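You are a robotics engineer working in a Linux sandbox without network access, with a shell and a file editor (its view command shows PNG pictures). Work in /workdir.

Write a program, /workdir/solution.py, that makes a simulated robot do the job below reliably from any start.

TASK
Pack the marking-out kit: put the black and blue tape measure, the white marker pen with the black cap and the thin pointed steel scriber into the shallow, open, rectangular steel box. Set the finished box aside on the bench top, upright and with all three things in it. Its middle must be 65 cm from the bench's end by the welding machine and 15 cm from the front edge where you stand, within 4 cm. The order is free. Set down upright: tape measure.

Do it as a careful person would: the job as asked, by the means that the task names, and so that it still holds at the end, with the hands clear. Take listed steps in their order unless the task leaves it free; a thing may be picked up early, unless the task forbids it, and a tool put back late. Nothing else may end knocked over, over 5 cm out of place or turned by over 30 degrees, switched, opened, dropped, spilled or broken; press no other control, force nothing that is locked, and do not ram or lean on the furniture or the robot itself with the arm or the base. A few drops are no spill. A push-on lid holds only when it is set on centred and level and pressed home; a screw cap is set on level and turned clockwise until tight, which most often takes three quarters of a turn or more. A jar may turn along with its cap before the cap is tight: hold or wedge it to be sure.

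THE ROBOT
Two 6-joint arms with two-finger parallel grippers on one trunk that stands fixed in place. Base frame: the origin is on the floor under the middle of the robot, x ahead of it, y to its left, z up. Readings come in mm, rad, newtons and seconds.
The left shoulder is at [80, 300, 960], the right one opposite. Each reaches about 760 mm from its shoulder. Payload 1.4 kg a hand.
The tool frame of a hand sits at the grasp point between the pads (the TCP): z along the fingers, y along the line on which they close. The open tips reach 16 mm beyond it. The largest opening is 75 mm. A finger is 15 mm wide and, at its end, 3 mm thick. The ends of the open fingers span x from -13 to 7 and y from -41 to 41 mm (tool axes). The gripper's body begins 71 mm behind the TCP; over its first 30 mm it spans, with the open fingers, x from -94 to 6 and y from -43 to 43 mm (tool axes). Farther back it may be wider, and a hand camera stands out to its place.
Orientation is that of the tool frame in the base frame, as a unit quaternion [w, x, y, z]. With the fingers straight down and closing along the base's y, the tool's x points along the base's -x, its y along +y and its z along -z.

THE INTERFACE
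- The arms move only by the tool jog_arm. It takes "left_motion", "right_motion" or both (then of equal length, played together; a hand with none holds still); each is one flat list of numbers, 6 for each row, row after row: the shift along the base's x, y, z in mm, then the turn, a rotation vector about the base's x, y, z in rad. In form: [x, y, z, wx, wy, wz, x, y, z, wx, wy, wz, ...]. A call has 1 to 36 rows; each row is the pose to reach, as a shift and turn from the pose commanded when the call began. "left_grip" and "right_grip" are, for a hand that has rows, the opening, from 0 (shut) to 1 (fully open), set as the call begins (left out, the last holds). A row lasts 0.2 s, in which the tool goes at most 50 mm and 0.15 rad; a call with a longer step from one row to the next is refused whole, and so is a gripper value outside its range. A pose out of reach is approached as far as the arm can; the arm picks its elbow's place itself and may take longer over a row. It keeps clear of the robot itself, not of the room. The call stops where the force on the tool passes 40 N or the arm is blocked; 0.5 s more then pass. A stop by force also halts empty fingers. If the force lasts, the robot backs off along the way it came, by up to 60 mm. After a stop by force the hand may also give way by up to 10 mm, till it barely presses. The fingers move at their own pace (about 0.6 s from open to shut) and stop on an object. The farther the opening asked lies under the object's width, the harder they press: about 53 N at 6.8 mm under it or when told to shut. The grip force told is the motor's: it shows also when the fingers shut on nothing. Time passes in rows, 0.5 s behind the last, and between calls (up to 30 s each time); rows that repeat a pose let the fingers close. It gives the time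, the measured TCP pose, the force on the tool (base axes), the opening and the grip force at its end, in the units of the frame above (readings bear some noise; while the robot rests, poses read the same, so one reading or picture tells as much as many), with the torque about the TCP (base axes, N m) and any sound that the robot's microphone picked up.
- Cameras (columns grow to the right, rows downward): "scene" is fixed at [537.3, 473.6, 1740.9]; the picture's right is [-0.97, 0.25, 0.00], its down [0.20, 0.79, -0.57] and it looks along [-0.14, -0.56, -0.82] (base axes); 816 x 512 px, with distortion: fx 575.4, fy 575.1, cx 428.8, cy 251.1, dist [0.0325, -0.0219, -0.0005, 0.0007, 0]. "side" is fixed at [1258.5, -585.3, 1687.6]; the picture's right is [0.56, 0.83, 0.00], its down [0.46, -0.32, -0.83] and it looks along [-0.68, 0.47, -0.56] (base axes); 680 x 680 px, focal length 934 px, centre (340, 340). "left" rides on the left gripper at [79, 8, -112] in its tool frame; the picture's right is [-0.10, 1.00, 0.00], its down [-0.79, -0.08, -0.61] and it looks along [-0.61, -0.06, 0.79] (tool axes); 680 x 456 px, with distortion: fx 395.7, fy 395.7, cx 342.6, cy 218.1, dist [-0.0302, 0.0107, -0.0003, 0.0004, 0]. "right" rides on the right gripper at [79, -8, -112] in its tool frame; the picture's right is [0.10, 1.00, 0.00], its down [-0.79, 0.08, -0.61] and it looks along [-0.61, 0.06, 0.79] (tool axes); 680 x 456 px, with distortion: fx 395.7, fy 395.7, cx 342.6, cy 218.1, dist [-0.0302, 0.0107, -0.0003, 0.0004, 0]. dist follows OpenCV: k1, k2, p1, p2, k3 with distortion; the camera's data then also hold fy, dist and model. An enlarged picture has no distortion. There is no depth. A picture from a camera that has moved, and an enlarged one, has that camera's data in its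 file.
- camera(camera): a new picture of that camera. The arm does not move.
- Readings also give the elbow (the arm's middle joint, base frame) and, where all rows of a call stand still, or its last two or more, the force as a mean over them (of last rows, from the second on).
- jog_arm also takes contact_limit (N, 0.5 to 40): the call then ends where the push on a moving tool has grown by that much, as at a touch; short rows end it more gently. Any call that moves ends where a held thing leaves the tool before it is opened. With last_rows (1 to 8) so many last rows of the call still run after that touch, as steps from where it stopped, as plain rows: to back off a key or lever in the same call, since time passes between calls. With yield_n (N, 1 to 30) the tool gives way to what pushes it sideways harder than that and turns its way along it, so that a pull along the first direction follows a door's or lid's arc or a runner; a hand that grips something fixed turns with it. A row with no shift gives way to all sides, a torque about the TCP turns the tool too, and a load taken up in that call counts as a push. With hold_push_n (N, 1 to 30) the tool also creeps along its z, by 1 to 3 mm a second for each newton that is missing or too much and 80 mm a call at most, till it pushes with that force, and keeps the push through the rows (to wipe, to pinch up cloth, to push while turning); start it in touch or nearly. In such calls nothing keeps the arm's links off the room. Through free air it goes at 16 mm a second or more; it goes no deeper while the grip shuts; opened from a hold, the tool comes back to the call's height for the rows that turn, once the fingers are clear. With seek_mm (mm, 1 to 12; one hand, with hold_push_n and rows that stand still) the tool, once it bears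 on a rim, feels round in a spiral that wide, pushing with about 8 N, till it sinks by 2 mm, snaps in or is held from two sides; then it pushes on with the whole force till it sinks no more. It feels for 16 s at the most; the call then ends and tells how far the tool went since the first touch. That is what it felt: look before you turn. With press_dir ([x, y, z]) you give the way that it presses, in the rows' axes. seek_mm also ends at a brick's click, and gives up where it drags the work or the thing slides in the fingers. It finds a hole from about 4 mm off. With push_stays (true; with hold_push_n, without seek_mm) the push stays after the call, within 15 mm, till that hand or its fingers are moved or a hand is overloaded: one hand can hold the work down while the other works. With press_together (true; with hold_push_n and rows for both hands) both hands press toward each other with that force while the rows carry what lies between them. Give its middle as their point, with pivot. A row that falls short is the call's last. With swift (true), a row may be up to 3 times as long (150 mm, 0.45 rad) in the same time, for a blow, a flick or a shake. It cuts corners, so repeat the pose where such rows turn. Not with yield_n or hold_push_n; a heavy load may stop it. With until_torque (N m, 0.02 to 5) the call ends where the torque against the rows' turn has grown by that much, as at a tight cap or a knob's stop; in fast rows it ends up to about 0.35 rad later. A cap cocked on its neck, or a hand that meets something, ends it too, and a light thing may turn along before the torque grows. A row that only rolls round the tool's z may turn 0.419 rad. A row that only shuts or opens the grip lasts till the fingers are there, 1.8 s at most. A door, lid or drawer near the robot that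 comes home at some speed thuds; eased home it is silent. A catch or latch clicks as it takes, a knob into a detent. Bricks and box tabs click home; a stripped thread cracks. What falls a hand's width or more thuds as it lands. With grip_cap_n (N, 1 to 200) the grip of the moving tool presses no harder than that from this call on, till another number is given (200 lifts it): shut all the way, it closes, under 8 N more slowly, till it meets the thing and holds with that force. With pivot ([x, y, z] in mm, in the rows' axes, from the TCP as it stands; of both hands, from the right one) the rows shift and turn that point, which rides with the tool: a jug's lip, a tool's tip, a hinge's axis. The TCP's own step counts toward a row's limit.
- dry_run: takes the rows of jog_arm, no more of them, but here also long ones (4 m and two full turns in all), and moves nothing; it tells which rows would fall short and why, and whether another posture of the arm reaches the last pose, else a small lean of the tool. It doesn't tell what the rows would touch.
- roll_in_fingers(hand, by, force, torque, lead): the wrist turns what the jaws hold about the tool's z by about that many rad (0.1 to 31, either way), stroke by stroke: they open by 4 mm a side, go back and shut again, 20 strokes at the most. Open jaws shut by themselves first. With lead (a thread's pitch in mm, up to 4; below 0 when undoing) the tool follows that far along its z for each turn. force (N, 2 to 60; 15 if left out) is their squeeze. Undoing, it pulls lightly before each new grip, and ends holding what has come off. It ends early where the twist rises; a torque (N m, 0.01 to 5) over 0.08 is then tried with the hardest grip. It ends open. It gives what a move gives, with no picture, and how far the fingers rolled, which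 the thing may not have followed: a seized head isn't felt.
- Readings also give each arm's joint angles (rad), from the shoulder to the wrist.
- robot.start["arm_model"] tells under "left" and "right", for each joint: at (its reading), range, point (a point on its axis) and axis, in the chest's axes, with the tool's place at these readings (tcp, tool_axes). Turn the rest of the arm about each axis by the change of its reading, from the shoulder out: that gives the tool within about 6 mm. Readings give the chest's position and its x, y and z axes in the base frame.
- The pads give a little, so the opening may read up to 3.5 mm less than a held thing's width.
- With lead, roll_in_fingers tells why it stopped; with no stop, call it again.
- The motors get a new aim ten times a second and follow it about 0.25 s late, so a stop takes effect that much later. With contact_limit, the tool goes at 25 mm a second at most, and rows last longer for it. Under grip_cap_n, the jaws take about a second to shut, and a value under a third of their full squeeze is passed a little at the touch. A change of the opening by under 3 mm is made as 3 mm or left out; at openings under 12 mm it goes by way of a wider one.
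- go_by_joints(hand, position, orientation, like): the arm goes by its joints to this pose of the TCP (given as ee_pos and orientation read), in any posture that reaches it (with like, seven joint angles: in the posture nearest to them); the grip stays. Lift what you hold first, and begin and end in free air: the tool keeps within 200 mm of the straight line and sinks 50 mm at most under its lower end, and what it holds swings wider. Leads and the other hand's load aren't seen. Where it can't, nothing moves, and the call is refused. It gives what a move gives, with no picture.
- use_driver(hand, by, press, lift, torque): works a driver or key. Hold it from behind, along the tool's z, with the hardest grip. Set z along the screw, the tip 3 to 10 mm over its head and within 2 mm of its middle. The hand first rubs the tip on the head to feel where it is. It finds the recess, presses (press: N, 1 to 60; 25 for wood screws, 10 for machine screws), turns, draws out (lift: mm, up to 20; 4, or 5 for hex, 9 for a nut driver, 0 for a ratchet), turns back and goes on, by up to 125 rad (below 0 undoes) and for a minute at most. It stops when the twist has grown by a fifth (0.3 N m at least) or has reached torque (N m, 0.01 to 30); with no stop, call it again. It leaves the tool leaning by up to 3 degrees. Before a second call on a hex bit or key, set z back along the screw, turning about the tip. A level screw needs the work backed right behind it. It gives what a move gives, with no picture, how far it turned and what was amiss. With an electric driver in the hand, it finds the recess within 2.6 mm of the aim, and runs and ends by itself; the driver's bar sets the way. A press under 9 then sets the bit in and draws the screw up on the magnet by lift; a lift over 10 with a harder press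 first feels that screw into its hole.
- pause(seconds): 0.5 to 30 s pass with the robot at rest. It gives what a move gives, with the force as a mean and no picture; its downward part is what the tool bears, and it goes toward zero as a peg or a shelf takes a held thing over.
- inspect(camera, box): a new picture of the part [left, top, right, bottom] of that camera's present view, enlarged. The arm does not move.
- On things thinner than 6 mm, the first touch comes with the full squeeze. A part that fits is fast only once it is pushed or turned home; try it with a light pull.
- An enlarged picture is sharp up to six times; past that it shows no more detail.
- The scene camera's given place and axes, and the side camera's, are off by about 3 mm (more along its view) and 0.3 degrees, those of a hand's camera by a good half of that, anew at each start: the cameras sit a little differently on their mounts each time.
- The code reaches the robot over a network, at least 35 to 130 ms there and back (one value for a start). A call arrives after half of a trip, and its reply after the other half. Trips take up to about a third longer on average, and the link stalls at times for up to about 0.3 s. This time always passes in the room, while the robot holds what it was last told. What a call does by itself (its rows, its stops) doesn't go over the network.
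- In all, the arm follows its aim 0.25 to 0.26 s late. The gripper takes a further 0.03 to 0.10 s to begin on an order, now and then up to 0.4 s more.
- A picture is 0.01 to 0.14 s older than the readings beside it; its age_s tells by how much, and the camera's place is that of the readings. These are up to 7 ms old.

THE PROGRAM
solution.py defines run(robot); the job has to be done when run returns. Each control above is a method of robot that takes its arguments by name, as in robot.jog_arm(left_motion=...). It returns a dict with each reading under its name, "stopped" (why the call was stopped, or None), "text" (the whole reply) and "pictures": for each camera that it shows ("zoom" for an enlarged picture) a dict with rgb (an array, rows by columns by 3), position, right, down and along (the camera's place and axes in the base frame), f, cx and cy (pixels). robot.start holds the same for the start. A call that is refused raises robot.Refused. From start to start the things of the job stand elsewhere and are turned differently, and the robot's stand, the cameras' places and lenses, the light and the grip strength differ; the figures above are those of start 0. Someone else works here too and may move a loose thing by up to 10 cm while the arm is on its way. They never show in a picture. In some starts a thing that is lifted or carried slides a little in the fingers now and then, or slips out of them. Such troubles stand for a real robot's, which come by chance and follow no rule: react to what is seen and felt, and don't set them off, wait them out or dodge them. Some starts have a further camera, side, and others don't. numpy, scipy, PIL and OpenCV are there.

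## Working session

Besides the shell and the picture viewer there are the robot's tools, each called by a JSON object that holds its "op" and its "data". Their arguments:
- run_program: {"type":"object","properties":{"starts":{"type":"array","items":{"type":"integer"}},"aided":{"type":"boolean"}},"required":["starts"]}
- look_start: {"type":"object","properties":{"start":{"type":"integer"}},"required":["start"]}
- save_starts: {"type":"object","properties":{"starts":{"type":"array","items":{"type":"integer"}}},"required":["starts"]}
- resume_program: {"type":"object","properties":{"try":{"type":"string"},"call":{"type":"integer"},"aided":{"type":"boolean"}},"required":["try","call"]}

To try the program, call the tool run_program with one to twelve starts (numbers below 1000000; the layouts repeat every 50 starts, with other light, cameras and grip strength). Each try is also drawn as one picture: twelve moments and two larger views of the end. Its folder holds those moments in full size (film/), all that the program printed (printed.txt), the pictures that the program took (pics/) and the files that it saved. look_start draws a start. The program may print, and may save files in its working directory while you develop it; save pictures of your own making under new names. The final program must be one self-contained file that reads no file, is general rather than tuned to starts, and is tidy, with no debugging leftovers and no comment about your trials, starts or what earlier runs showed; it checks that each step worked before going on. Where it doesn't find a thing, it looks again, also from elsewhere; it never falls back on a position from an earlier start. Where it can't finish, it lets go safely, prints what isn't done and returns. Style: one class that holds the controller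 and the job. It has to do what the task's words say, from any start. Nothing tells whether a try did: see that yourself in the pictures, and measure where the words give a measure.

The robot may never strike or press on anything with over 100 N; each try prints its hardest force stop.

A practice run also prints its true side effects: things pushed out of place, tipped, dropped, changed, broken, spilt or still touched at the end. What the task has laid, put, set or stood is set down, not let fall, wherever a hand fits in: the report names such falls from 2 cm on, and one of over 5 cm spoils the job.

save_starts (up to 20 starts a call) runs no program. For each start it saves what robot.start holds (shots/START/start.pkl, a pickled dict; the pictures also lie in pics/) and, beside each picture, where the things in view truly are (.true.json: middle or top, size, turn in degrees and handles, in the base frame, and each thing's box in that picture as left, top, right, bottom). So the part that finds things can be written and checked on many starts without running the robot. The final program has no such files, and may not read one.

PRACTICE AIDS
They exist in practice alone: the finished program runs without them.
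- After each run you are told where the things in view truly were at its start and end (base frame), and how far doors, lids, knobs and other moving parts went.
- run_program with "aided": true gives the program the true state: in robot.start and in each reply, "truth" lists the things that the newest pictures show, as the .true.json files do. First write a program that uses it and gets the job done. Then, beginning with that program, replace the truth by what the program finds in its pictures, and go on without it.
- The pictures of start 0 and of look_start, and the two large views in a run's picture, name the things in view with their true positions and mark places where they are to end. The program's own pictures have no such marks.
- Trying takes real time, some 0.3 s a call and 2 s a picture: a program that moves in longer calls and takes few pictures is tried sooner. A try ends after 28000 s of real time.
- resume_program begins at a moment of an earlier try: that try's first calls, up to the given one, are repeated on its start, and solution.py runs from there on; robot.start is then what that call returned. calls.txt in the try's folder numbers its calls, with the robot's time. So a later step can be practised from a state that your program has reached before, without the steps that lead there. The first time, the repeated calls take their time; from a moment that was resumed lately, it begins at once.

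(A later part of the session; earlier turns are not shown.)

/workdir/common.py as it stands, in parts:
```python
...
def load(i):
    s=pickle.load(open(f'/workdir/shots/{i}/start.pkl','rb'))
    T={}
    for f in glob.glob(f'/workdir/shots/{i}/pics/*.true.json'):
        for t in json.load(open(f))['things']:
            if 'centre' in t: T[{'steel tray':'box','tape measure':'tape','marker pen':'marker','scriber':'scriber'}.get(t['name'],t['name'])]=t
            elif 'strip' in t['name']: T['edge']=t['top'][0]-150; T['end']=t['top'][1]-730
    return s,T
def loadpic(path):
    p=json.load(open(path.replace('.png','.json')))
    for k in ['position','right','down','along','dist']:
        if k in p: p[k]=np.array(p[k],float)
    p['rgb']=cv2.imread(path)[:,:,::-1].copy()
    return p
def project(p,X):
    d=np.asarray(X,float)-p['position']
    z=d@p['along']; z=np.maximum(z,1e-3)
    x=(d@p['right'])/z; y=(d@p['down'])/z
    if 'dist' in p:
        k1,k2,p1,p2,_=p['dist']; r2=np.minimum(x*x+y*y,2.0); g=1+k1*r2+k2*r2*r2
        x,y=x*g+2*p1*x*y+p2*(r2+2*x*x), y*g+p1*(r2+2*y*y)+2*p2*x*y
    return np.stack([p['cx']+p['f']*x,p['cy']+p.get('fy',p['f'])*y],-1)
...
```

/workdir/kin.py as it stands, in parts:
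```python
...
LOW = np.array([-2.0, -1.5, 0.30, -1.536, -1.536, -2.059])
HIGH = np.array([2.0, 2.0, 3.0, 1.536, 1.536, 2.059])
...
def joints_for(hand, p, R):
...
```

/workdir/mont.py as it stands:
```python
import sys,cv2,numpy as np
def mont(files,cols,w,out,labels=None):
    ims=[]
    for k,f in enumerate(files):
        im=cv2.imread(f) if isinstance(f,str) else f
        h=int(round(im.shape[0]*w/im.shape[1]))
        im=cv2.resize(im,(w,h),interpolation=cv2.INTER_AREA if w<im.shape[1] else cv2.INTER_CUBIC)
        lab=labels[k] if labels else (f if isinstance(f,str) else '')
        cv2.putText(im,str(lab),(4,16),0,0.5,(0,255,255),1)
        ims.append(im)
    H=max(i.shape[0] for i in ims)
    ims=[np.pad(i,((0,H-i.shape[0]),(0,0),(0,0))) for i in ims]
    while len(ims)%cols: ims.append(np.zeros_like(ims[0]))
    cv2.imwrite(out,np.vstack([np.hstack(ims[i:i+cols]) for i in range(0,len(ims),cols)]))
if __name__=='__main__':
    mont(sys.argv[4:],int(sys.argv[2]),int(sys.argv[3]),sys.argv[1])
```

```bash
cd /workdir; cat > r1.py <<'E'
from common import *
from kin import *
import itertools
def frames(head,tilt,lean):
    R=Rotation.from_euler('ZXY',np.stack([head,lean,-tilt],-1)).as_matrix()
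    return R*np.array([-1.,1,-1])
def reach(h,P,R):
    q,sp=joints_for(h,P,R)
    return (sp<508)&((q>LOW+.08)&(q<HIGH-.08)).all(-1)
CAM=np.array([86,0,-121.])
for i in range(50):
    s,T=load(i); line=f'{i:2d} '
    for name,hand,ss,z in [('scriber','left',[-55,-35,-15,0,20],917),('marker','left',[-45,-25,0,25,45],918),('tape','right',[0],945)]:
        t=T[name]; yaw=np.radians(t['yaw']); c=np.array([*t['centre'][:2],z])
        g=np.array(list(itertools.product(ss,[0,180],range(-30,56,5),range(-25,26,5),range(-50,51,10))),float)
        R=frames(yaw+np.radians(g[:,1]+g[:,4]),np.radians(g[:,2]),np.radians(g[:,3]))
        P=c+g[:,:1]*[np.cos(yaw),np.sin(yaw),0]
        body=np.array([[x,y,-60] for x in(-94,7) for y in (-55,55)],float)
        ok=reach(hand,P,R)&reach(hand,P+[0,0,15],R)&((P+R@CAM)[:,2]>900+20+8)&((P[:,None]+body@R.transpose(0,2,1))[...,2].min(1)>912)
        cost=(g[:,3]/10)**2+(g[:,4]/20)**2+(g[:,0]/60)**2+(g[:,2]/50)**2
        if not ok.any(): line+=f'{name} NONE | '; continue
        k=np.nonzero(ok)[0][np.argmin(cost[ok])]
        line+=f'{name[:3]} s{g[k,0]:4.0f} th{g[k,2]:4.0f} al{g[k,3]:4.0f} be{g[k,4]:4.0f} | '
    print(line)
E
python3 r1.py
```

```text
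 0 scr s   0 th   0 al   0 be   0 | mar s   0 th -10 al   0 be   0 | tap s   0 th   5 al   0 be   0 | 
 1 scr s   0 th   0 al   0 be   0 | mar s  25 th  50 al -10 be -30 | tap s   0 th  15 al   0 be   0 | 
 2 scr s   0 th   0 al   0 be   0 | mar s  25 th  50 al   0 be   0 | tap s   0 th  35 al   0 be   0 | 
 3 scr s   0 th   5 al   0 be   0 | mar s   0 th  50 al   5 be  20 | tap s   0 th  30 al   0 be   0 | 
 4 scr s   0 th   0 al   0 be   0 | mar s   0 th  35 al   0 be   0 | tap s   0 th  15 al   0 be   0 | 
 5 scr s   0 th   0 al   0 be   0 | mar s   0 th  50 al  -5 be -20 | tap s   0 th  15 al   0 be   0 | 
 6 scr s   0 th  20 al   0 be   0 | mar s   0 th -10 al   0 be   0 | tap s   0 th  50 al   0 be   0 | 
 7 scr s   0 th  10 al   0 be   0 | mar s  25 th  50 al   0 be -10 | tap s   0 th -15 al  -5 be   0 | 
 8 scr s   0 th   0 al   0 be   0 | mar s   0 th  50 al   0 be  20 | tap s   0 th   0 al   0 be   0 | 
 9 scr s   0 th   0 al   0 be   0 | mar s -25 th  50 al   0 be   0 | tap s   0 th  -5 al   0 be   0 | 
10 scr s   0 th   5 al   0 be   0 | mar s   0 th  35 al   0 be   0 | tap s   0 th  30 al   0 be   0 | 
11 scr s   0 th  10 al   0 be   0 | mar s   0 th  50 al  15 be  30 | tap s   0 th  35 al   0 be   0 | 
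12 scr s   0 th   0 al   0 be   0 | mar s  25 th  50 al  -5 be   0 | tap s   0 th  20 al   0 be   0 | 
13 scr s   0 th   0 al   0 be   0 | mar s   0 th -30 al  -5 be   0 | tap s   0 th -20 al   0 be   0 | 
14 scr s   0 th   0 al   0 be   0 | mar s   0 th  20 al   0 be   0 | tap s   0 th   0 al   0 be   0 | 
15 scr s   0 th   0 al   0 be   0 | mar s -25 th  25 al   0 be   0 | tap s   0 th   0 al   0 be   0 | 
16 scr s   0 th   0 al   0 be   0 | mar s  25 th  20 al   0 be   0 | tap s   0 th  40 al   0 be   0 | 
17 scr s   0 th  -5 al   0 be   0 | mar s   0 th  50 al  10 be  30 | tap s   0 th  50 al   0 be   0 | 
18 scr s   0 th   0 al   0 be   0 | mar s   0 th  45 al   0 be   0 | tap s   0 th   0 al   0 be   0 | 
19 scr s   0 th   0 al   0 be   0 | mar s   0 th  30 al   0 be   0 | tap s   0 th   0 al   0 be   0 | 
20 scr s  20 th -30 al  -5 be  10 | mar s   0 th -30 al -10 be  10 | tap s   0 th  35 al   0 be   0 | 
21 scr s   0 th  20 al   0 be   0 | mar s   0 th   0 al  -5 be   0 | tap s   0 th   0 al   0 be   0 | 
22 scr s   0 th   0 al   0 be   0 | mar s   0 th  -5 al   0 be   0 | tap s   0 th  25 al   0 be   0 | 
23 scr s   0 th   0 al   0 be   0 | mar s -45 th -30 al   5 be -20 | tap s   0 th  20 al   0 be   0 | 
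24 scr s   0 th   0 al   0 be   0 | mar s   0 th  35 al   0 be   0 | tap s   0 th   0 al   0 be   0 | 
25 scr s  20 th -25 al   0 be   0 | marker NONE | tap s   0 th -30 al  -5 be  20 | 
26 scr s   0 th   0 al   0 be   0 | mar s   0 th  45 al   0 be   0 | tap s   0 th  20 al   0 be   0 | 
27 scr s   0 th  -5 al   0 be   0 | mar s   0 th  50 al   0 be   0 | tap s   0 th  15 al   0 be   0 | 
28 scr s   0 th   0 al   0 be   0 | mar s -45 th -25 al  -5 be   0 | tap s   0 th -10 al   5 be   0 | 
29 scr s   0 th   0 al   0 be   0 | mar s   0 th  35 al   0 be   0 | tap s   0 th   0 al   0 be   0 | 
30 scr s   0 th   0 al   0 be   0 | mar s   0 th  35 al   0 be   0 | tap s   0 th  20 al   0 be   0 | 
31 scr s   0 th   0 al   0 be   0 | mar s   0 th  30 al   0 be   0 | tap s   0 th  10 al   0 be   0 | 
32 scr s -15 th  15 al   0 be   0 | mar s   0 th  50 al  20 be  40 | tap s   0 th  15 al   0 be   0 | 
33 scr s   0 th   0 al   0 be   0 | mar s -25 th  50 al  -5 be -10 | tap s   0 th -15 al  10 be -10 | 
34 scr s   0 th   0 al   0 be   0 | mar s -25 th  20 al   0 be   0 | tap s   0 th   0 al   0 be   0 | 
35 scr s   0 th   0 al   0 be   0 | mar s  25 th -30 al  -5 be   0 | tap s   0 th  30 al   0 be   0 | 
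36 scr s   0 th   0 al   0 be   0 | mar s -45 th  50 al -10 be -30 | tap s   0 th   0 al   0 be   0 | 
37 scr s   0 th  10 al   0 be   0 | mar s   0 th  30 al   0 be   0 | tap s   0 th   0 al   0 be   0 | 
38 scr s   0 th   0 al   0 be   0 | mar s   0 th  25 al   0 be   0 | tap s   0 th  20 al   0 be   0 | 
39 scr s   0 th  50 al  10 be  30 | mar s  25 th -30 al  -5 be  20 | tap s   0 th -25 al  -5 be   0 | 
40 scr s   0 th   0 al   0 be   0 | mar s -25 th -30 al   5 be -20 | tap s   0 th  10 al   0 be   0 | 
41 scr s   0 th   0 al   0 be   0 | mar s   0 th  35 al   0 be   0 | tap s   0 th   0 al   0 be   0 | 
42 scr s   0 th   0 al   0 be   0 | mar s -25 th  50 al   0 be   0 | tap s   0 th   5 al   0 be   0 | 
43 scr s   0 th   5 al   0 be   0 | mar s   0 th  50 al  10 be  30 | tap s   0 th  20 al   0 be   0 | 
44 scr s   0 th   5 al   0 be   0 | mar s   0 th  40 al   0 be   0 | tap s   0 th  15 al   0 be   0 | 
45 scr s   0 th   0 al   0 be   0 | mar s   0 th  45 al   0 be   0 | tap s   0 th  10 al   0 be   0 | 
46 scr s   0 th   5 al   0 be   0 | mar s   0 th -20 al   0 be   0 | tap s   0 th  20 al   0 be   0 | 
47 scr s   0 th   0 al   0 be   0 | mar s  45 th -30 al   0 be   0 | tap s   0 th   0 al   0 be   0 | 
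48 scr s   0 th   5 al   0 be   0 | mar s   0 th -20 al   0 be  10 | tap s   0 th  10 al   0 be   0 | 
49 scr s   0 th   0 al   0 be   0 | mar s   0 th -30 al -10 be  10 | tap s   0 th   0 al   0 be   0 | 
```

```bash
cd /workdir; cat > m1.py <<'E'
from common import *
s,T=load(3)
def plane(p,o,u,v,w,h,k):
    a,b=np.meshgrid(np.arange(-w,w,1/k),np.arange(h,-h,-1/k))
    X=o+a[...,None]*u+b[...,None]*v
    uv=project(p,X).astype(np.float32)-.5
    im=cv2.remap(p['rgb'],uv[...,0],uv[...,1],cv2.INTER_LINEAR)[:,:,::-1]
    im=np.clip(im*1.4,0,255).astype(np.uint8)
    for x in range(-w//10*10,w,10): cv2.line(im,(int((x+w)*k),0),(int((x+w)*k),14 if x%50==0 else 6),(0,0,255))
    for y in range(-h//10*10,h,10): cv2.line(im,(0,int((h-y)*k)),(14 if y==0 else 6,int((h-y)*k)),(0,0,255))
    return im
def fr(n):
    t=T[n]; y=np.radians(t['yaw']); return np.array(t['centre']),np.array([np.cos(y),np.sin(y),0]),np.array([-np.sin(y),np.cos(y),0])
d='runs/007_start3/pics/'
rows=[]
for n,fs in [('scriber',['003','008']),('marker',['005','010'])]:
    c,u,v=fr(n); rows.append(np.hstack([plane(loadpic(d+f+'_zoom.png'),c,u,v,90,20,4) for f in fs]))
c,u,v=fr('tape'); ims=[]
for f in ['002','007']:
    p=loadpic(d+f+'_zoom.png'); sg=np.sign((p['position']-c)@v); print(f,sg)
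    ims.append(plane(p,c+sg*14*v,u,np.array([0,0,1.]),60,50,4))
T0,log=pickle.load(open('runs/008_start0/log.pkl','rb'))
ims.append(plane(loadpic('runs/005_start0/pics/004_right.png'),np.array([478,-298,955.]),np.array([1.,0,0]),np.array([0,1.,0]),60,50,4))
rows.append(np.hstack(ims))
cv2.imwrite('v/a.png',np.vstack(rows))
E
python3 m1.py
```

```text
002 -1.0
007 1.0
```

View /workdir/v/a.png

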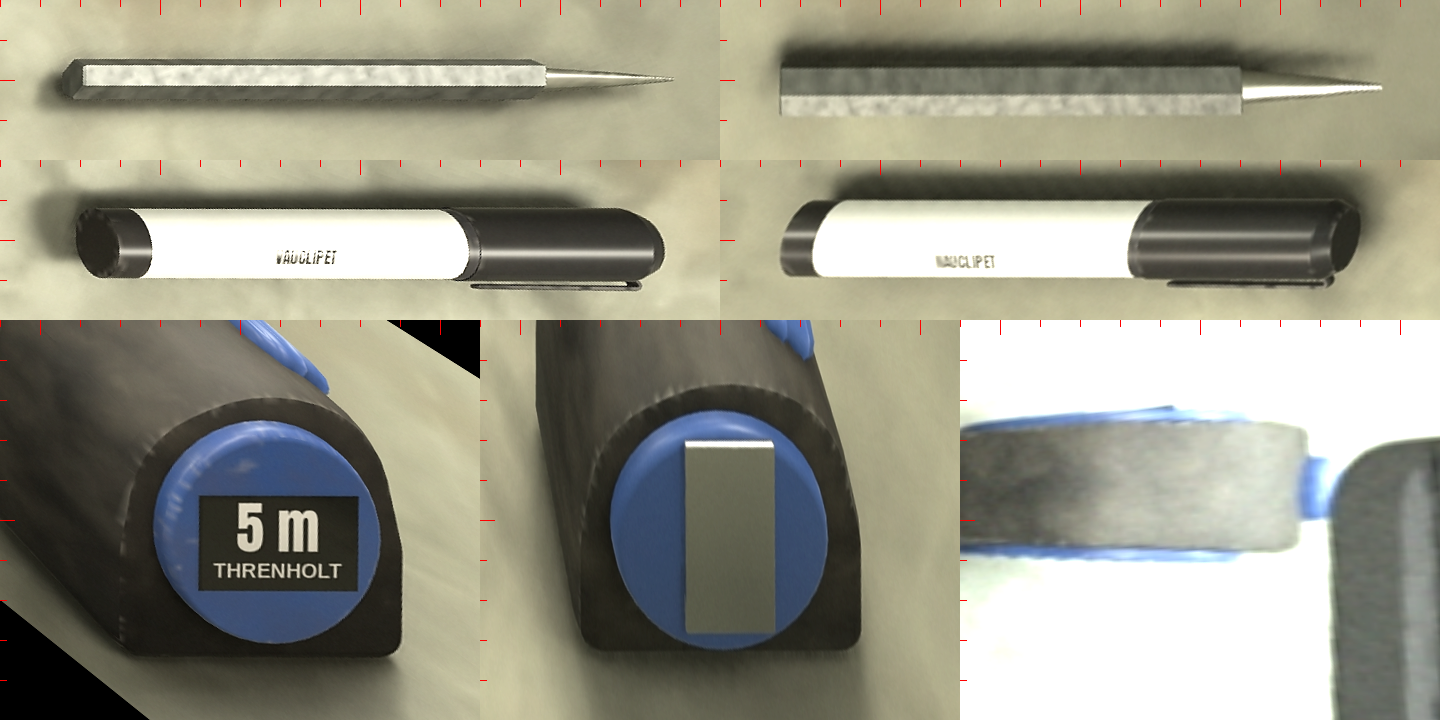

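```bash
cd /workdir; mkdir -p src; cat > src/1_geometry.py <<'E'
"""Packs the marking-out kit into the steel box and sets the box aside on the bench.

Lengths are in mm, angles in rad, all in the robot's base frame. A place on the bench is
(x, y, yaw); a pose of a hand is its grasp point and its rotation matrix.
"""
from types import SimpleNamespace

import cv2
import numpy as np
from scipy.optimize import least_squares
from scipy.spatial.transform import Rotation

# The job and its things.
FROM_END, FROM_FRONT, TOLERANCE = 650.0, 150.0, 40.0
BENCH, BOX_FLOOR, WALL = 900.0, 903.0, 2.5
SIZE = {"box": (240.0, 135.0, 30.0), "tape": (72.0, 32.0, 67.0),
        "marker": (135.0, 19.0, 18.0), "scriber": (150.0, 10.0, 10.0)}

# The arms: base yaw, shoulder, elbow, wrist pitch, wrist sway and roll.
SIDE = {"left": 1.0, "right": -1.0}
UPPER_ARM, FOREARM, KINK, WRIST = 264.0, 252.2, 0.240, 74.0
WRIST_IN_TOOL = np.array([-44.0, 0.0, -166.3])
JOINT_LOW = np.array([-1.9, -0.9, 0.48, -1.536, -1.536, -2.059])
JOINT_HIGH = np.array([1.9, 1.9, 2.9, 1.536, 1.536, 2.059])
WIDEST = 75.0
UP = np.array([0.0, 0.0, 1.0])


# ---------------------------------------------------------------- geometry

def turn(vector):
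    return Rotation.from_rotvec(vector).as_matrix()


def length(vectors):
    return np.linalg.norm(vectors, axis=-1)


def unit(vectors):
    return vectors / length(vectors)[..., None]


def level(yaw):
    """The horizontal unit vector with this heading."""
    return np.stack([np.cos(yaw), np.sin(yaw), np.zeros_like(yaw)], -1)


def wrap(angle, period=2 * np.pi):
    return (angle + period / 2) % period - period / 2


def combos(*axes):
    """Every combination of the given values, one to a row."""
    return np.stack(np.meshgrid(*axes, indexing="ij"), -1).reshape(-1, len(axes)).astype(float)


def placed(places, points):
    """Points given in a thing's own frame, for each of the places: (places, points, 3)."""
    cos, sin = np.cos(places[:, 2:]), np.sin(places[:, 2:])
    x, y, z = points.T
    return np.stack([places[:, :1] + cos * x - sin * y, places[:, 1:2] + sin * x + cos * y, z + 0 * cos], -1)


def within(place, points):
    """The x and y of points in the frame of a place."""
    cos, sin = np.cos(place[2]), np.sin(place[2])
    x, y = points[..., 0] - place[0], points[..., 1] - place[1]
    return cos * x + sin * y, cos * y - sin * x


def shoulder_of(hand):
    return np.array([60.0, 300.0 * SIDE[hand], 960.0])


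def joints_for(hand, point, frame):
    """Joint angles for tool poses. Out of reach, the elbow comes out straight."""
    wrist = point + frame @ WRIST_IN_TOOL - shoulder_of(hand)
    yaw = np.arctan2(wrist[..., 1], wrist[..., 0])
    out, z = level(yaw), frame[..., 2]
    pitch = np.arctan2((z * out).sum(-1), z[..., 2]) % (2 * np.pi)
    sway = np.arcsin(np.clip((z * np.cross(UP, out)).sum(-1), -1, 1))
    far = length(wrist[..., :2]) - 20.0 - WRIST * np.sin(pitch)
    high = wrist[..., 2] - WRIST * np.cos(pitch)
    bend = np.arccos(np.clip((far ** 2 + high ** 2 - UPPER_ARM ** 2 - FOREARM ** 2) / (2 * UPPER_ARM * FOREARM), -1, 1))
    shoulder = np.arctan2(far, high) - np.arctan2(FOREARM * np.sin(bend), UPPER_ARM + FOREARM * np.cos(bend))
    unrolled = np.cos(pitch)[..., None] * out - np.sin(pitch)[..., None] * UP
    roll = np.arctan2(-(unrolled * frame[..., 1]).sum(-1), (unrolled * frame[..., 0]).sum(-1))
    return np.stack([yaw, shoulder, bend + KINK, pitch - shoulder - bend - KINK, sway, roll], -1)


def chain_for(hand, joints):
    """The shoulder, elbow, wrist pitch axis and wrist middle, and the tool's frame."""
    shoulder, elbow, wrist, sway, roll = (joints[..., k, None] for k in range(1, 6))
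    out, pitch = level(joints[..., 0]), shoulder + elbow + wrist

    def ray(angle):
        return np.sin(angle) * out + np.cos(angle) * UP

    links = [shoulder_of(hand) + 20.0 * out, UPPER_ARM * ray(shoulder),
             FOREARM * ray(shoulder + elbow - KINK), WRIST * ray(pitch)]
    z = np.cos(sway) * ray(pitch) + np.sin(sway) * np.cross(UP, out)
    unrolled = ray(pitch + np.pi / 2)
    x = np.cos(roll) * unrolled + np.sin(roll) * np.cross(z, unrolled)
    return np.cumsum(links, axis=0), np.stack([x, np.cross(z, x), z], -1)


def pose_for(hand, joints):
    chain, frame = chain_for(hand, joints)
    return chain[-1] - frame @ WRIST_IN_TOOL, frame


def aimed(heading, tilt, lean):
    """Tool frames: fingers down, swung toward the heading by tilt, then sideways by lean."""
    angles = np.stack(np.broadcast_arrays(heading, lean, -tilt), -1)
    return Rotation.from_euler("ZXY", angles).as_matrix() * np.array([-1.0, 1.0, -1.0])


def hand_balls(hand, opening):
    """The fingers, the gripper's body and its camera as balls (x, y, z, radius) in the tool frame."""
    balls = []
    for z in (13.0, 7.0, 0.0, -8.0, -17.0, -27.0, -38.0, -50.0, -63.0):
        thick = np.interp(-z, (-16, 0, 24, 50), (3, 5, 12, 21))
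        back = np.interp(-z, (-16, 0, 24, 50, 60), (-7, -14, -32, -60, -94))
        radius = max(3.0, 0.55 * thick)
        for x in np.linspace(back + radius, 7 - radius, int((7 - back) / (radius + 6)) + 1):
            balls += [(x, side * (opening + thick) / 2, z, radius) for side in (1, -1)]
    balls += [(x, y, -78.0, 18.0) for x in (-76, -44, -10) for y in (-30, -10, 10, 30)]
    balls += [(-44.0, 0.0, z, 36.0) for z in (-110, -140, -170)]
    balls += [(x, 8 * SIDE[hand], -124.0, 8.0) for x in (10, 35, 60)]
    return np.array(balls + [(85.0, 8 * SIDE[hand], -120.0, 15.0)])


def arm_balls(hand, joints, opening):
    """The whole arm as balls in the base frame."""
    chain, frame = chain_for(hand, joints)
    links = [(chain[0] - 80 * UP, chain[0]), *zip(chain, chain[1:])]
    motor = chain[3] + 50 * np.cross(chain[3] - chain[2], np.cross(UP, level(joints[0]))) / WRIST
    middles = np.vstack([np.linspace(a, b, 7) for a, b in links] + [motor])
    balls = hand_balls(hand, opening)
    balls[:, :3] = chain[-1] + (balls[:, :3] - WRIST_IN_TOOL) @ frame.T
    return np.vstack([np.c_[middles, np.full(len(middles), 56.0)], balls])

E
cat > src/2_vision.py <<'E'

# ---------------------------------------------------------------- views

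def view_of(picture):
    """A picture without distortion, with what it takes to look up base-frame points in it."""
    lens = np.array([[picture["f"], 0, picture["cx"] - 0.5],
                     [0, picture.get("fy", picture["f"]), picture["cy"] - 0.5], [0, 0, 1]])
    rgb = np.ascontiguousarray(picture["rgb"]).astype(np.float32)
    if picture.get("dist") is not None:
        maps = cv2.initUndistortRectifyMap(lens, np.asarray(picture["dist"], float), None, lens, rgb.shape[1::-1], cv2.CV_32FC1)
        rgb = cv2.remap(rgb, *maps, cv2.INTER_LINEAR, borderMode=cv2.BORDER_REPLICATE)
    colour = np.log(rgb + 8)
    return SimpleNamespace(
        eye=np.array(picture["position"], float), axes=np.array([picture[k] for k in ("right", "down", "along")], float),
        lens=lens, colour=colour, light=np.log(rgb.mean(2) + 8), blue=colour[..., 2] - colour[..., :2].mean(2),
        hidden=np.zeros(rgb.shape[:2], np.uint8))


def altered(view, **fields):
    return SimpleNamespace(**{**vars(view), **fields})


def pixels(view, points):
    """Where points show in the picture; those behind the camera fall far outside it."""
    seen = (np.asarray(points) - view.eye).astype(np.float32) @ (view.lens @ view.axes).T.astype(np.float32)
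    return np.where(seen[..., 2:] > 5, seen[..., :2] / np.maximum(seen[..., 2:], 5), np.float32(-9999))


def behind_balls(view, balls, margin):
    """The view with what these balls cover marked as hidden."""
    hidden = view.hidden.copy()
    depth = (balls[:, :3] - view.eye) @ view.axes[2]
    for spot, radius, away in zip(pixels(view, balls[:, :3]), balls[:, 3] + margin, depth):
        if away > radius + 10 and np.abs(spot).max() < 5000:
            cv2.circle(hidden, (int(spot[0]), int(spot[1])), int(view.lens[0, 0] * radius / away) + 1, 1, -1)
    return altered(view, hidden=hidden)


def behind_blocks(view, blocks, margin):
    """The view with what these blocks (x, y, yaw, half length, half width, top) cover marked as hidden."""
    hidden = view.hidden.copy()
    for block in blocks:
        long, wide = block[3] + margin, block[4] + margin
        outline = combos(np.linspace(-long, long, 13), np.linspace(-wide, wide, 5), (BENCH, block[5] + margin / 2))
        spots = pixels(view, placed(np.array([block[:3]]), outline)[0])
        spots = spots[np.abs(spots).max(1) < 5000]
        if len(spots) > 2:
            cv2.fillConvexPoly(hidden, cv2.convexHull(spots.astype(np.int32)), 1)
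    return altered(view, hidden=hidden)


def layer(view, image, blur, near):
    """An image of the view, blurred by so many mm at the given point, NaN where it is hidden."""
    sigma = max(0.5, blur * view.lens[0, 0] / length(near - view.eye))
    image = cv2.GaussianBlur(image, (0, 0), sigma)
    image[view.hidden > 0] = np.nan
    return image


def look_up(image, spots):
    """The image's values at pixel positions of any shape, NaN outside it."""
    flat = spots.reshape(-1, 2).astype(np.float32)
    rows = np.pad(flat, ((0, -len(flat) % 2048), (0, 0))).reshape(-1, 2048, 2)
    values = cv2.remap(image, rows, None, cv2.INTER_LINEAR, borderValue=(np.nan,) * 4)
    return values.reshape((-1,) + image.shape[2:])[:len(flat)].reshape(spots.shape[:-1] + image.shape[2:])


def mean_seen(values, axis=-1, least=1):
    """The mean of the values that aren't hidden; with fewer than least, the rest count as zero."""
    seen = np.isfinite(values)
    return np.where(seen, values, 0).sum(axis) / np.maximum(seen.sum(axis), least)


def likeness(values, pattern):
    """Correlation of each row with the pattern, lowered where its contrast is weak or it is mostly hidden."""
    pattern = np.where(np.isfinite(values), pattern.astype(np.float32), np.nan)
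    values, pattern = values - mean_seen(values)[:, None], pattern - mean_seen(pattern)[:, None]
    both, spread = mean_seen(values * pattern), mean_seen(pattern ** 2) + 1e-6
    share = np.minimum(1, np.isfinite(values).mean(1) / 0.5)
    return both / np.sqrt(spread * mean_seen(values ** 2) + 1e-9) * np.clip(both / spread / 0.5, 0, 1) * share


# ---------------------------------------------------------------- how well a thing fits at a place

def rod_spots(view, middles, axes, radius, stations, offsets):
    """Pixels on and beside rods: (rods, stations along the axis, offsets across it, 2)."""
    across = unit(np.cross(axes, middles - view.eye))
    facing = np.cross(axes, across)
    ring = offsets[:, None] * across[:, None] + np.sqrt(np.maximum(radius ** 2 - offsets ** 2, 0))[:, None] * facing[:, None]
    spine = middles[:, None] + stations[:, None] * axes[:, None]
    return pixels(view, spine.astype(np.float32)[:, :, None] + ring.astype(np.float32)[:, None])


def marker_fit(view, light, middles, axes):
    """A black plug, a white barrel and a black cap, with something else on both sides."""
    stations = np.array([-64.0, -54, -42, -26, -10, 4, 15, 25, 35, 48, 61])
    offsets = np.array([-13.0, -6, -3, 3, 6, 13])
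    shade = np.where((stations < -59) | (stations > 20), -1.2, 0.5)
    pattern = shade[:, None] * (np.abs(offsets) < 9)
    values = look_up(light, rod_spots(view, middles, axes, 9.0, stations, offsets))
    both = np.isfinite(values[:, :, 1:5]).mean(2)
    both = np.minimum(both[:, 1:7].sum(1), both[:, 7:].sum(1))
    return likeness(values.reshape(len(values), -1), pattern.ravel()) * np.minimum(1, both)


def scriber_fit(view, light, middles, axes):
    """The same narrow profile, light or dark, all along the handle and not beyond, and a point at its end."""
    handle = np.array([-71.0, -60, -47, -34, -20, -6, 8, 22, 36])
    stations = np.r_[-100.0, -83, handle, 47, 56, 65, 90]
    offsets = np.array([-10.0, -6.5, -3.3, 0, 3.3, 6.5, 10])
    values = look_up(light, rod_spots(view, middles, axes, 4.5, stations, offsets))
    ridges = np.clip(values[..., 1:-1] - (values[..., :-2] + values[..., 2:]) / 2, -0.3, 0.3) * np.float32([0.5, 1, 1, 1, 0.5])
    profile = mean_seen(ridges[:, 2:11], 1)
    strength = (ridges * unit(profile + 1e-6)[:, None]).sum(-1)
    usual = mean_seen(strength[:, 2:11], least=5)
    uneven = mean_seen(np.abs(strength[:, 2:11] - usual[:, None]))
    beyond = np.maximum(mean_seen(strength[:, [0, 1]]), mean_seen(strength[:, [14]])).clip(0)
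    point = np.abs(mean_seen(ridges[:, 11:14], 1)[:, 1:4]).max(1)
    lopsided = np.abs(mean_seen(values[:, 2:11, 0] - values[:, 2:11, -1]))
    score = usual - uneven - beyond + 0.4 * np.minimum(point, usual) - 0.25 * np.maximum(lopsided - 0.2, 0)
    return score / (np.abs(score) + 0.1)


def box_fit(view, light, places):
    """Edges along the four sides of the rim and of the floor."""
    long, wide = SIZE["box"][0] / 2 - 1, SIZE["box"][1] / 2 - 1
    steps = np.linspace(-1, 1, 6)
    sides = [[(t * (long - 14), s * (wide + d)) for t in steps for d in (-3, 0, 3)] for s in (1, -1)]
    sides += [[(s * (long + d), t * (wide - 14)) for t in steps for d in (-3, 0, 3)] for s in (1, -1)]
    flat = np.reshape(sides, (-1, 2))
    probes = np.vstack([np.c_[flat, np.full(len(flat), z)] for z in (BENCH + SIZE["box"][2], BENCH + 1.5)])
    values = look_up(light, pixels(view, placed(places, probes))).reshape(-1, 2, 4, 6, 3)
    inner, outer = (np.clip(values[..., 1] - values[..., k], -0.3, 0.3) for k in (0, 2))
    rim = np.abs(mean_seen(inner[:, 0], least=3)) + np.abs(mean_seen(outer[:, 0], least=3))
    rim += 0.5 * np.minimum(mean_seen(inner[:, 0], least=3), mean_seen(outer[:, 0], least=3)).clip(0)
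    floor = np.abs(mean_seen(inner[:, 1] - outer[:, 1], least=3))
    return 0.7 * (rim / (rim + 0.15)).mean(1) / 0.8 + 0.3 * (floor / (floor + 0.15)).mean(1)


def tape_fit(view, light, blue, middles, frames):
    """A dark D-shaped case with a blue disc on each side; the frames' y is the discs' axis."""
    arc = np.radians(np.arange(0, 181, 20))
    shape = np.vstack([np.c_[34.5 * np.cos(arc), 33 * np.sin(arc)], [(-34.5, -32), (34.5, -32)]])
    corners = np.array([(x, y, z) for x, z in shape for y in (-13.5, 13.5)])
    corners = pixels(view, middles[:, None] + corners @ frames.transpose(0, 2, 1))
    ways = np.linspace(0, 2 * np.pi, 24, endpoint=False)
    outline = np.take_along_axis(corners, (corners @ level(ways)[:, :2].T).argmax(1)[..., None], 1)
    pieces = np.roll(outline, -1, 1) - outline
    along = outline[:, :, None] + np.array([0.17, 0.5, 0.83])[:, None] * pieces[:, :, None]
    step = (2.5 * view.lens[0, 0] / length(middles - view.eye))[:, None, None, None] * level(ways + np.pi / 24)[:, None, :2]
    jumps = np.clip((look_up(light, along + step) - look_up(light, along - step)) / 0.5, -1, 1)
    weights = length(pieces)[..., None] * np.isfinite(jumps)
    edges = np.nansum(jumps * weights, (1, 2)) / np.maximum(weights.sum((1, 2)), 1.8 * length(pieces).sum(1) + 1e-6)

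    ring = np.radians(np.arange(0, 360, 30))
    disc = np.c_[22 * np.cos(ring), np.full(12, 15.0), 22 * np.sin(ring)]
    case = np.vstack([np.c_[31 * np.cos(ring), np.full(12, 13.5), 31 * np.sin(ring)],
                      np.c_[34 * np.cos(arc), np.full(10, 8.0), 33 * np.sin(arc)]])
    toward = (unit(view.eye - middles) * frames[..., 1]).sum(-1)
    probes = np.vstack([disc, case]) * np.stack([1 + 0 * toward, np.sign(toward), 1 + 0 * toward], -1)[:, None]
    values = look_up(blue, pixels(view, middles[:, None] + probes @ frames.transpose(0, 2, 1)))
    discs = np.clip((mean_seen(values[:, :12], least=4) - mean_seen(values[:, 12:])) / 0.4, -1, 1)
    sure = 0.4 * np.minimum(1, np.abs(toward) / 0.3)
    return (1 - sure) * edges + sure * discs


def tape_frames(yaws, lying):
    return turn(yaws[:, None] * UP) @ turn([np.pi / 2 if lying else 0.0, 0, 0])


def fitter(view, name, floor, blur, near):
    """The function that scores places of the named thing, resting at the floor's height, in this view."""
    light = layer(view, view.light, blur, near)

    def middles(places, height):
        return np.c_[places[:, :2], np.full(len(places), floor + height)]

    if name == "box":
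        return lambda places: box_fit(view, light, places)
    if name in ("tape", "fallen tape"):
        blue, lying = layer(view, view.blue, blur, near), name == "fallen tape"
        return lambda places: tape_fit(view, light, blue, middles(places, 15.5 if lying else 33.0), tape_frames(places[:, 2], lying))
    fit = marker_fit if name == "marker" else scriber_fit
    return lambda places: fit(view, light, middles(places, SIZE[name][2] / 2), level(places[:, 2]))


# Search steps along and across a thing and in its yaw, and the blur that goes with them.
STEPS = {"box": (6.0, 6.0, 0.07, 1.6), "tape": (5.0, 5.0, 0.17, 1.2), "fallen tape": (5.0, 5.0, 0.3, 1.2),
         "marker": (10.0, 6.0, 0.12, 1.6), "scriber": (16.0, 3.5, 0.06, 1.0)}


def search(view, name, floor, middle, radius, allowed, yaws=None):
    """The best-fitting places within the radius of the middle, as (score, place), the best first."""
    along, across, swing, blur = STEPS[name]
    near = np.array([middle[0], middle[1], floor])
    if yaws is None:
        yaws = np.arange(0, np.pi if name in ("box", "tape") else 2 * np.pi, swing)
    lattice = combos(np.arange(-radius // along, radius // along + 1) * along,
                     np.arange(-radius // across, radius // across + 1) * across, [0.0])
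    lattice = lattice[length(lattice) <= radius]
    coarse, found = fitter(view, name, floor, blur, near), []
    for yaw in yaws:
        places = placed(np.array([[middle[0], middle[1], yaw]]), lattice)[0] + [0, 0, yaw]
        places = places[allowed(places)]
        if len(places):
            found.append(np.c_[places, coarse(places)])
    if not found:
        return []
    found = np.vstack(found)
    fine, results = fitter(view, name, floor, blur / 2, near), []
    for _ in range(6):
        place = found[found[:, 3].argmax(), :3]
        alike = (length(found[:, :2] - place[:2]) < 3 * along) & (np.abs(wrap(found[:, 2] - place[2])) < 3 * swing)
        found[alike, 3] = -9
        for scale in (0.6, 0.4, 0.2, 0.1):
            nudges = combos(*[np.arange(-2, 3)] * 3) * [along, across, swing] * scale
            places = placed(place[None], nudges)[0] + [0, 0, place[2]]
            scores = fine(places)
            place = places[scores.argmax()]
        results.append((float(scores.max()), place))
    return sorted(results, key=lambda result: -result[0])

E
cat > build.sh <<'E'
#!/bin/bash
cd /workdir; cat src/[1-9]_*.py > sol.py
E
chmod +x build.sh; ./build.sh
cat > tv.py <<'E'
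from common import load,np
import sol,sys,time
from sol import *
from multiprocessing import Pool
cv2.setNumThreads(1)
def read_pose(r,hand):
    q=r[hand+'_orientation']
    return np.array(r[hand+'_ee_pos'],float), Rotation.from_quat([q[1],q[2],q[3],q[0]]).as_matrix()
def tp(t): return np.array([t['centre'][0],t['centre'][1],np.radians(t['yaw'])])
def block(n,t): return [*tp(t),SIZE[n][0]/2,SIZE[n][1]/2,900+SIZE[n][2]]
def one(a):
    i,cam,name=a
    s,T=load(i); v=view_of(s['pictures'][cam])
    for h in SIDE: v=behind_balls(v,arm_balls(h,joints_for(h,*read_pose(s,h)),75),8)
    if name in('marker','scriber'): v=behind_blocks(v,[block(n,T[n]) for n in (['box','tape']+(['marker'] if name=='scriber' else []))],3)
    e=T['edge']+10; t0=time.time()
    def allowed(p): return (p[:,0]>e)&(p[:,0]<e+350)
    r=search(v,name,900,(e+150,0),520,allowed)
    true=tp(T[name]); per=np.pi if name in('box','tape') else 2*np.pi
    vis=np.isfinite(look_up(layer(v,v.light,1,np.array([500,0,900.])),pixels(v,placed(true[None],combos(np.linspace(-.5,.5,9)*SIZE[name][0],np.array([-.5,.5])*SIZE[name][1],[900+SIZE[name][2]/2]))))).mean()
    d=r[0][1]-true; other=[x[0] for x in r if length(x[1][:2]-true[:2])>50]
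    return i,cam,r[0][0],d[0],d[1],np.degrees(wrap(d[2],per)),max(other,default=0),vis,time.time()-t0
if __name__=='__main__':
    name=sys.argv[1]; N=int(sys.argv[2])
    with Pool(2) as p: R=p.map(one,[(i,c,name) for i in range(N) for c in ['scene']])
    good=[r for r in R if np.hypot(r[3],r[4])<16 and abs(r[5])<6]
    print(name,len(good),'of',len(R),'score pct',np.percentile([r[2] for r in good],[0,10,50]).round(2),'err rms',np.sqrt(np.mean(np.array([r[3:6] for r in good])**2,0)).round(1),'other max',np.percentile([r[6] for r in R],[50,90,100]).round(2),'time',np.mean([r[8] for r in R]).round(1))
    for r in R:
        if r not in good: print('  ',r[0],r[1],np.round(r[2:8],2).tolist())
E
for n in box marker scriber tape; do timeout 280 python3 tv.py $n 16; done
```

```text
box 16 of 16 score pct [0.81 0.81 0.83] err rms [4.1 3.4 0.4] other max [0.56 0.65 0.67] time 3.3
marker 9 of 16 score pct [0.87 0.87 0.89] err rms [3.9 5.  1.4] other max [0.88 0.92 0.98] time 1.6
   1 scene [0.98, -260.87, 276.9, 44.89, 0.98, 1.0]
   2 scene [0.89, -184.79, -187.62, -45.99, 0.89, 1.0]
   3 scene [0.87, -262.3, -327.91, -163.99, 0.87, 1.0]
   6 scene [0.86, -102.95, -469.01, -135.48, 0.86, 1.0]
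   8 scene [0.89, -248.25, -101.76, -164.12, 0.89, 1.0]
   12 scene [0.91, -93.68, -24.02, 167.88, 0.91, 1.0]
   15 scene [0.92, -245.36, 8.19, 129.38, 0.92, 1.0]
scriber 7 of 16 score pct [0.78 0.8  0.82] err rms [5.2 4.9 0.8] other max [0.77 0.84 0.85] time 4.9
   0 scene [0.85, 2.94, 4.05, 179.63, 0.76, 1.0]
   1 scene [0.84, 10.91, 0.56, -178.88, 0.77, 1.0]
   2 scene [0.83, 5.55, 3.72, -179.84, 0.83, 0.78]
   4 scene [0.85, -88.91, 192.07, 111.48, 0.85, 1.0]
   9 scene [0.85, -19.0, 242.45, 88.34, 0.85, 1.0]
   11 scene [0.77, 0.06, -3.18, -179.02, 0.74, 1.0]
   12 scene [0.67, 0.82, -4.21, 179.74, 0.58, 0.67]
   14 scene [0.75, -19.18, 11.94, -0.57, 0.69, 1.0]
   15 scene [0.8, 56.33, 176.68, -154.17, 0.8, 1.0]
tape 13 of 16 score pct [0.48 0.63 0.71] err rms [4.6 4.  2.9] other max [0.47 0.57 0.66] time 2.5
   4 scene [0.62, 0.93, -7.11, 10.7, 0.38, 1.0]
   7 scene [0.59, 8.68, -0.43, -6.14, 0.48, 1.0]
   13 scene [0.61, -0.17, -0.65, 7.7, 0.49, 1.0]
```

```bash
cd /workdir; cat > tv2.py <<'E'
from tv import *
from mont import mont
def crop(a):
    i,cam,name=a
    s,T=load(i); v=view_of(s['pictures'][cam])
    for h in SIDE: v=behind_balls(v,arm_balls(h,joints_for(h,*read_pose(s,h)),75),8)
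    if name in('marker','scriber'): v=behind_blocks(v,[block(n,T[n]) for n in (['box','tape']+(['marker'] if name=='scriber' else []))],3)
    e=T['edge']+10
    r=search(v,name,900,(e+150,0),520,lambda p:(p[:,0]>e)&(p[:,0]<e+350))
    im=np.clip(np.exp(v.colour)*1.2,0,255).astype(np.uint8)[:,:,::-1].copy(); im[v.hidden>0]=im[v.hidden>0]//2+np.uint8([60,0,0])
    for k,(sc,p) in enumerate(r[::-1]):
        u=pixels(v,placed(p[None],np.array([[-75,0,905],[75,0,905.]])))[0].astype(int)
        col=(0,0,255) if k==5 else (0,255,0)
        cv2.circle(im,tuple(u[0].tolist()),3,col,1); cv2.circle(im,tuple(u[1].tolist()),6,col,1); cv2.putText(im,'%.2f'%sc,(u[1]+5).tolist(),0,.5,col,1)
    return im
if __name__=='__main__':
    A=[(int(a.split(':')[0]),'scene',a.split(':')[1]) for a in sys.argv[1:]]
    with Pool(2) as p: mont(p.map(crop,A),3,600,'v/a.png',sys.argv[1:])
E
python3 tv2.py 1:marker 2:marker 6:marker 4:scriber 9:scriber 15:scriber
```

```text
(no output)
```

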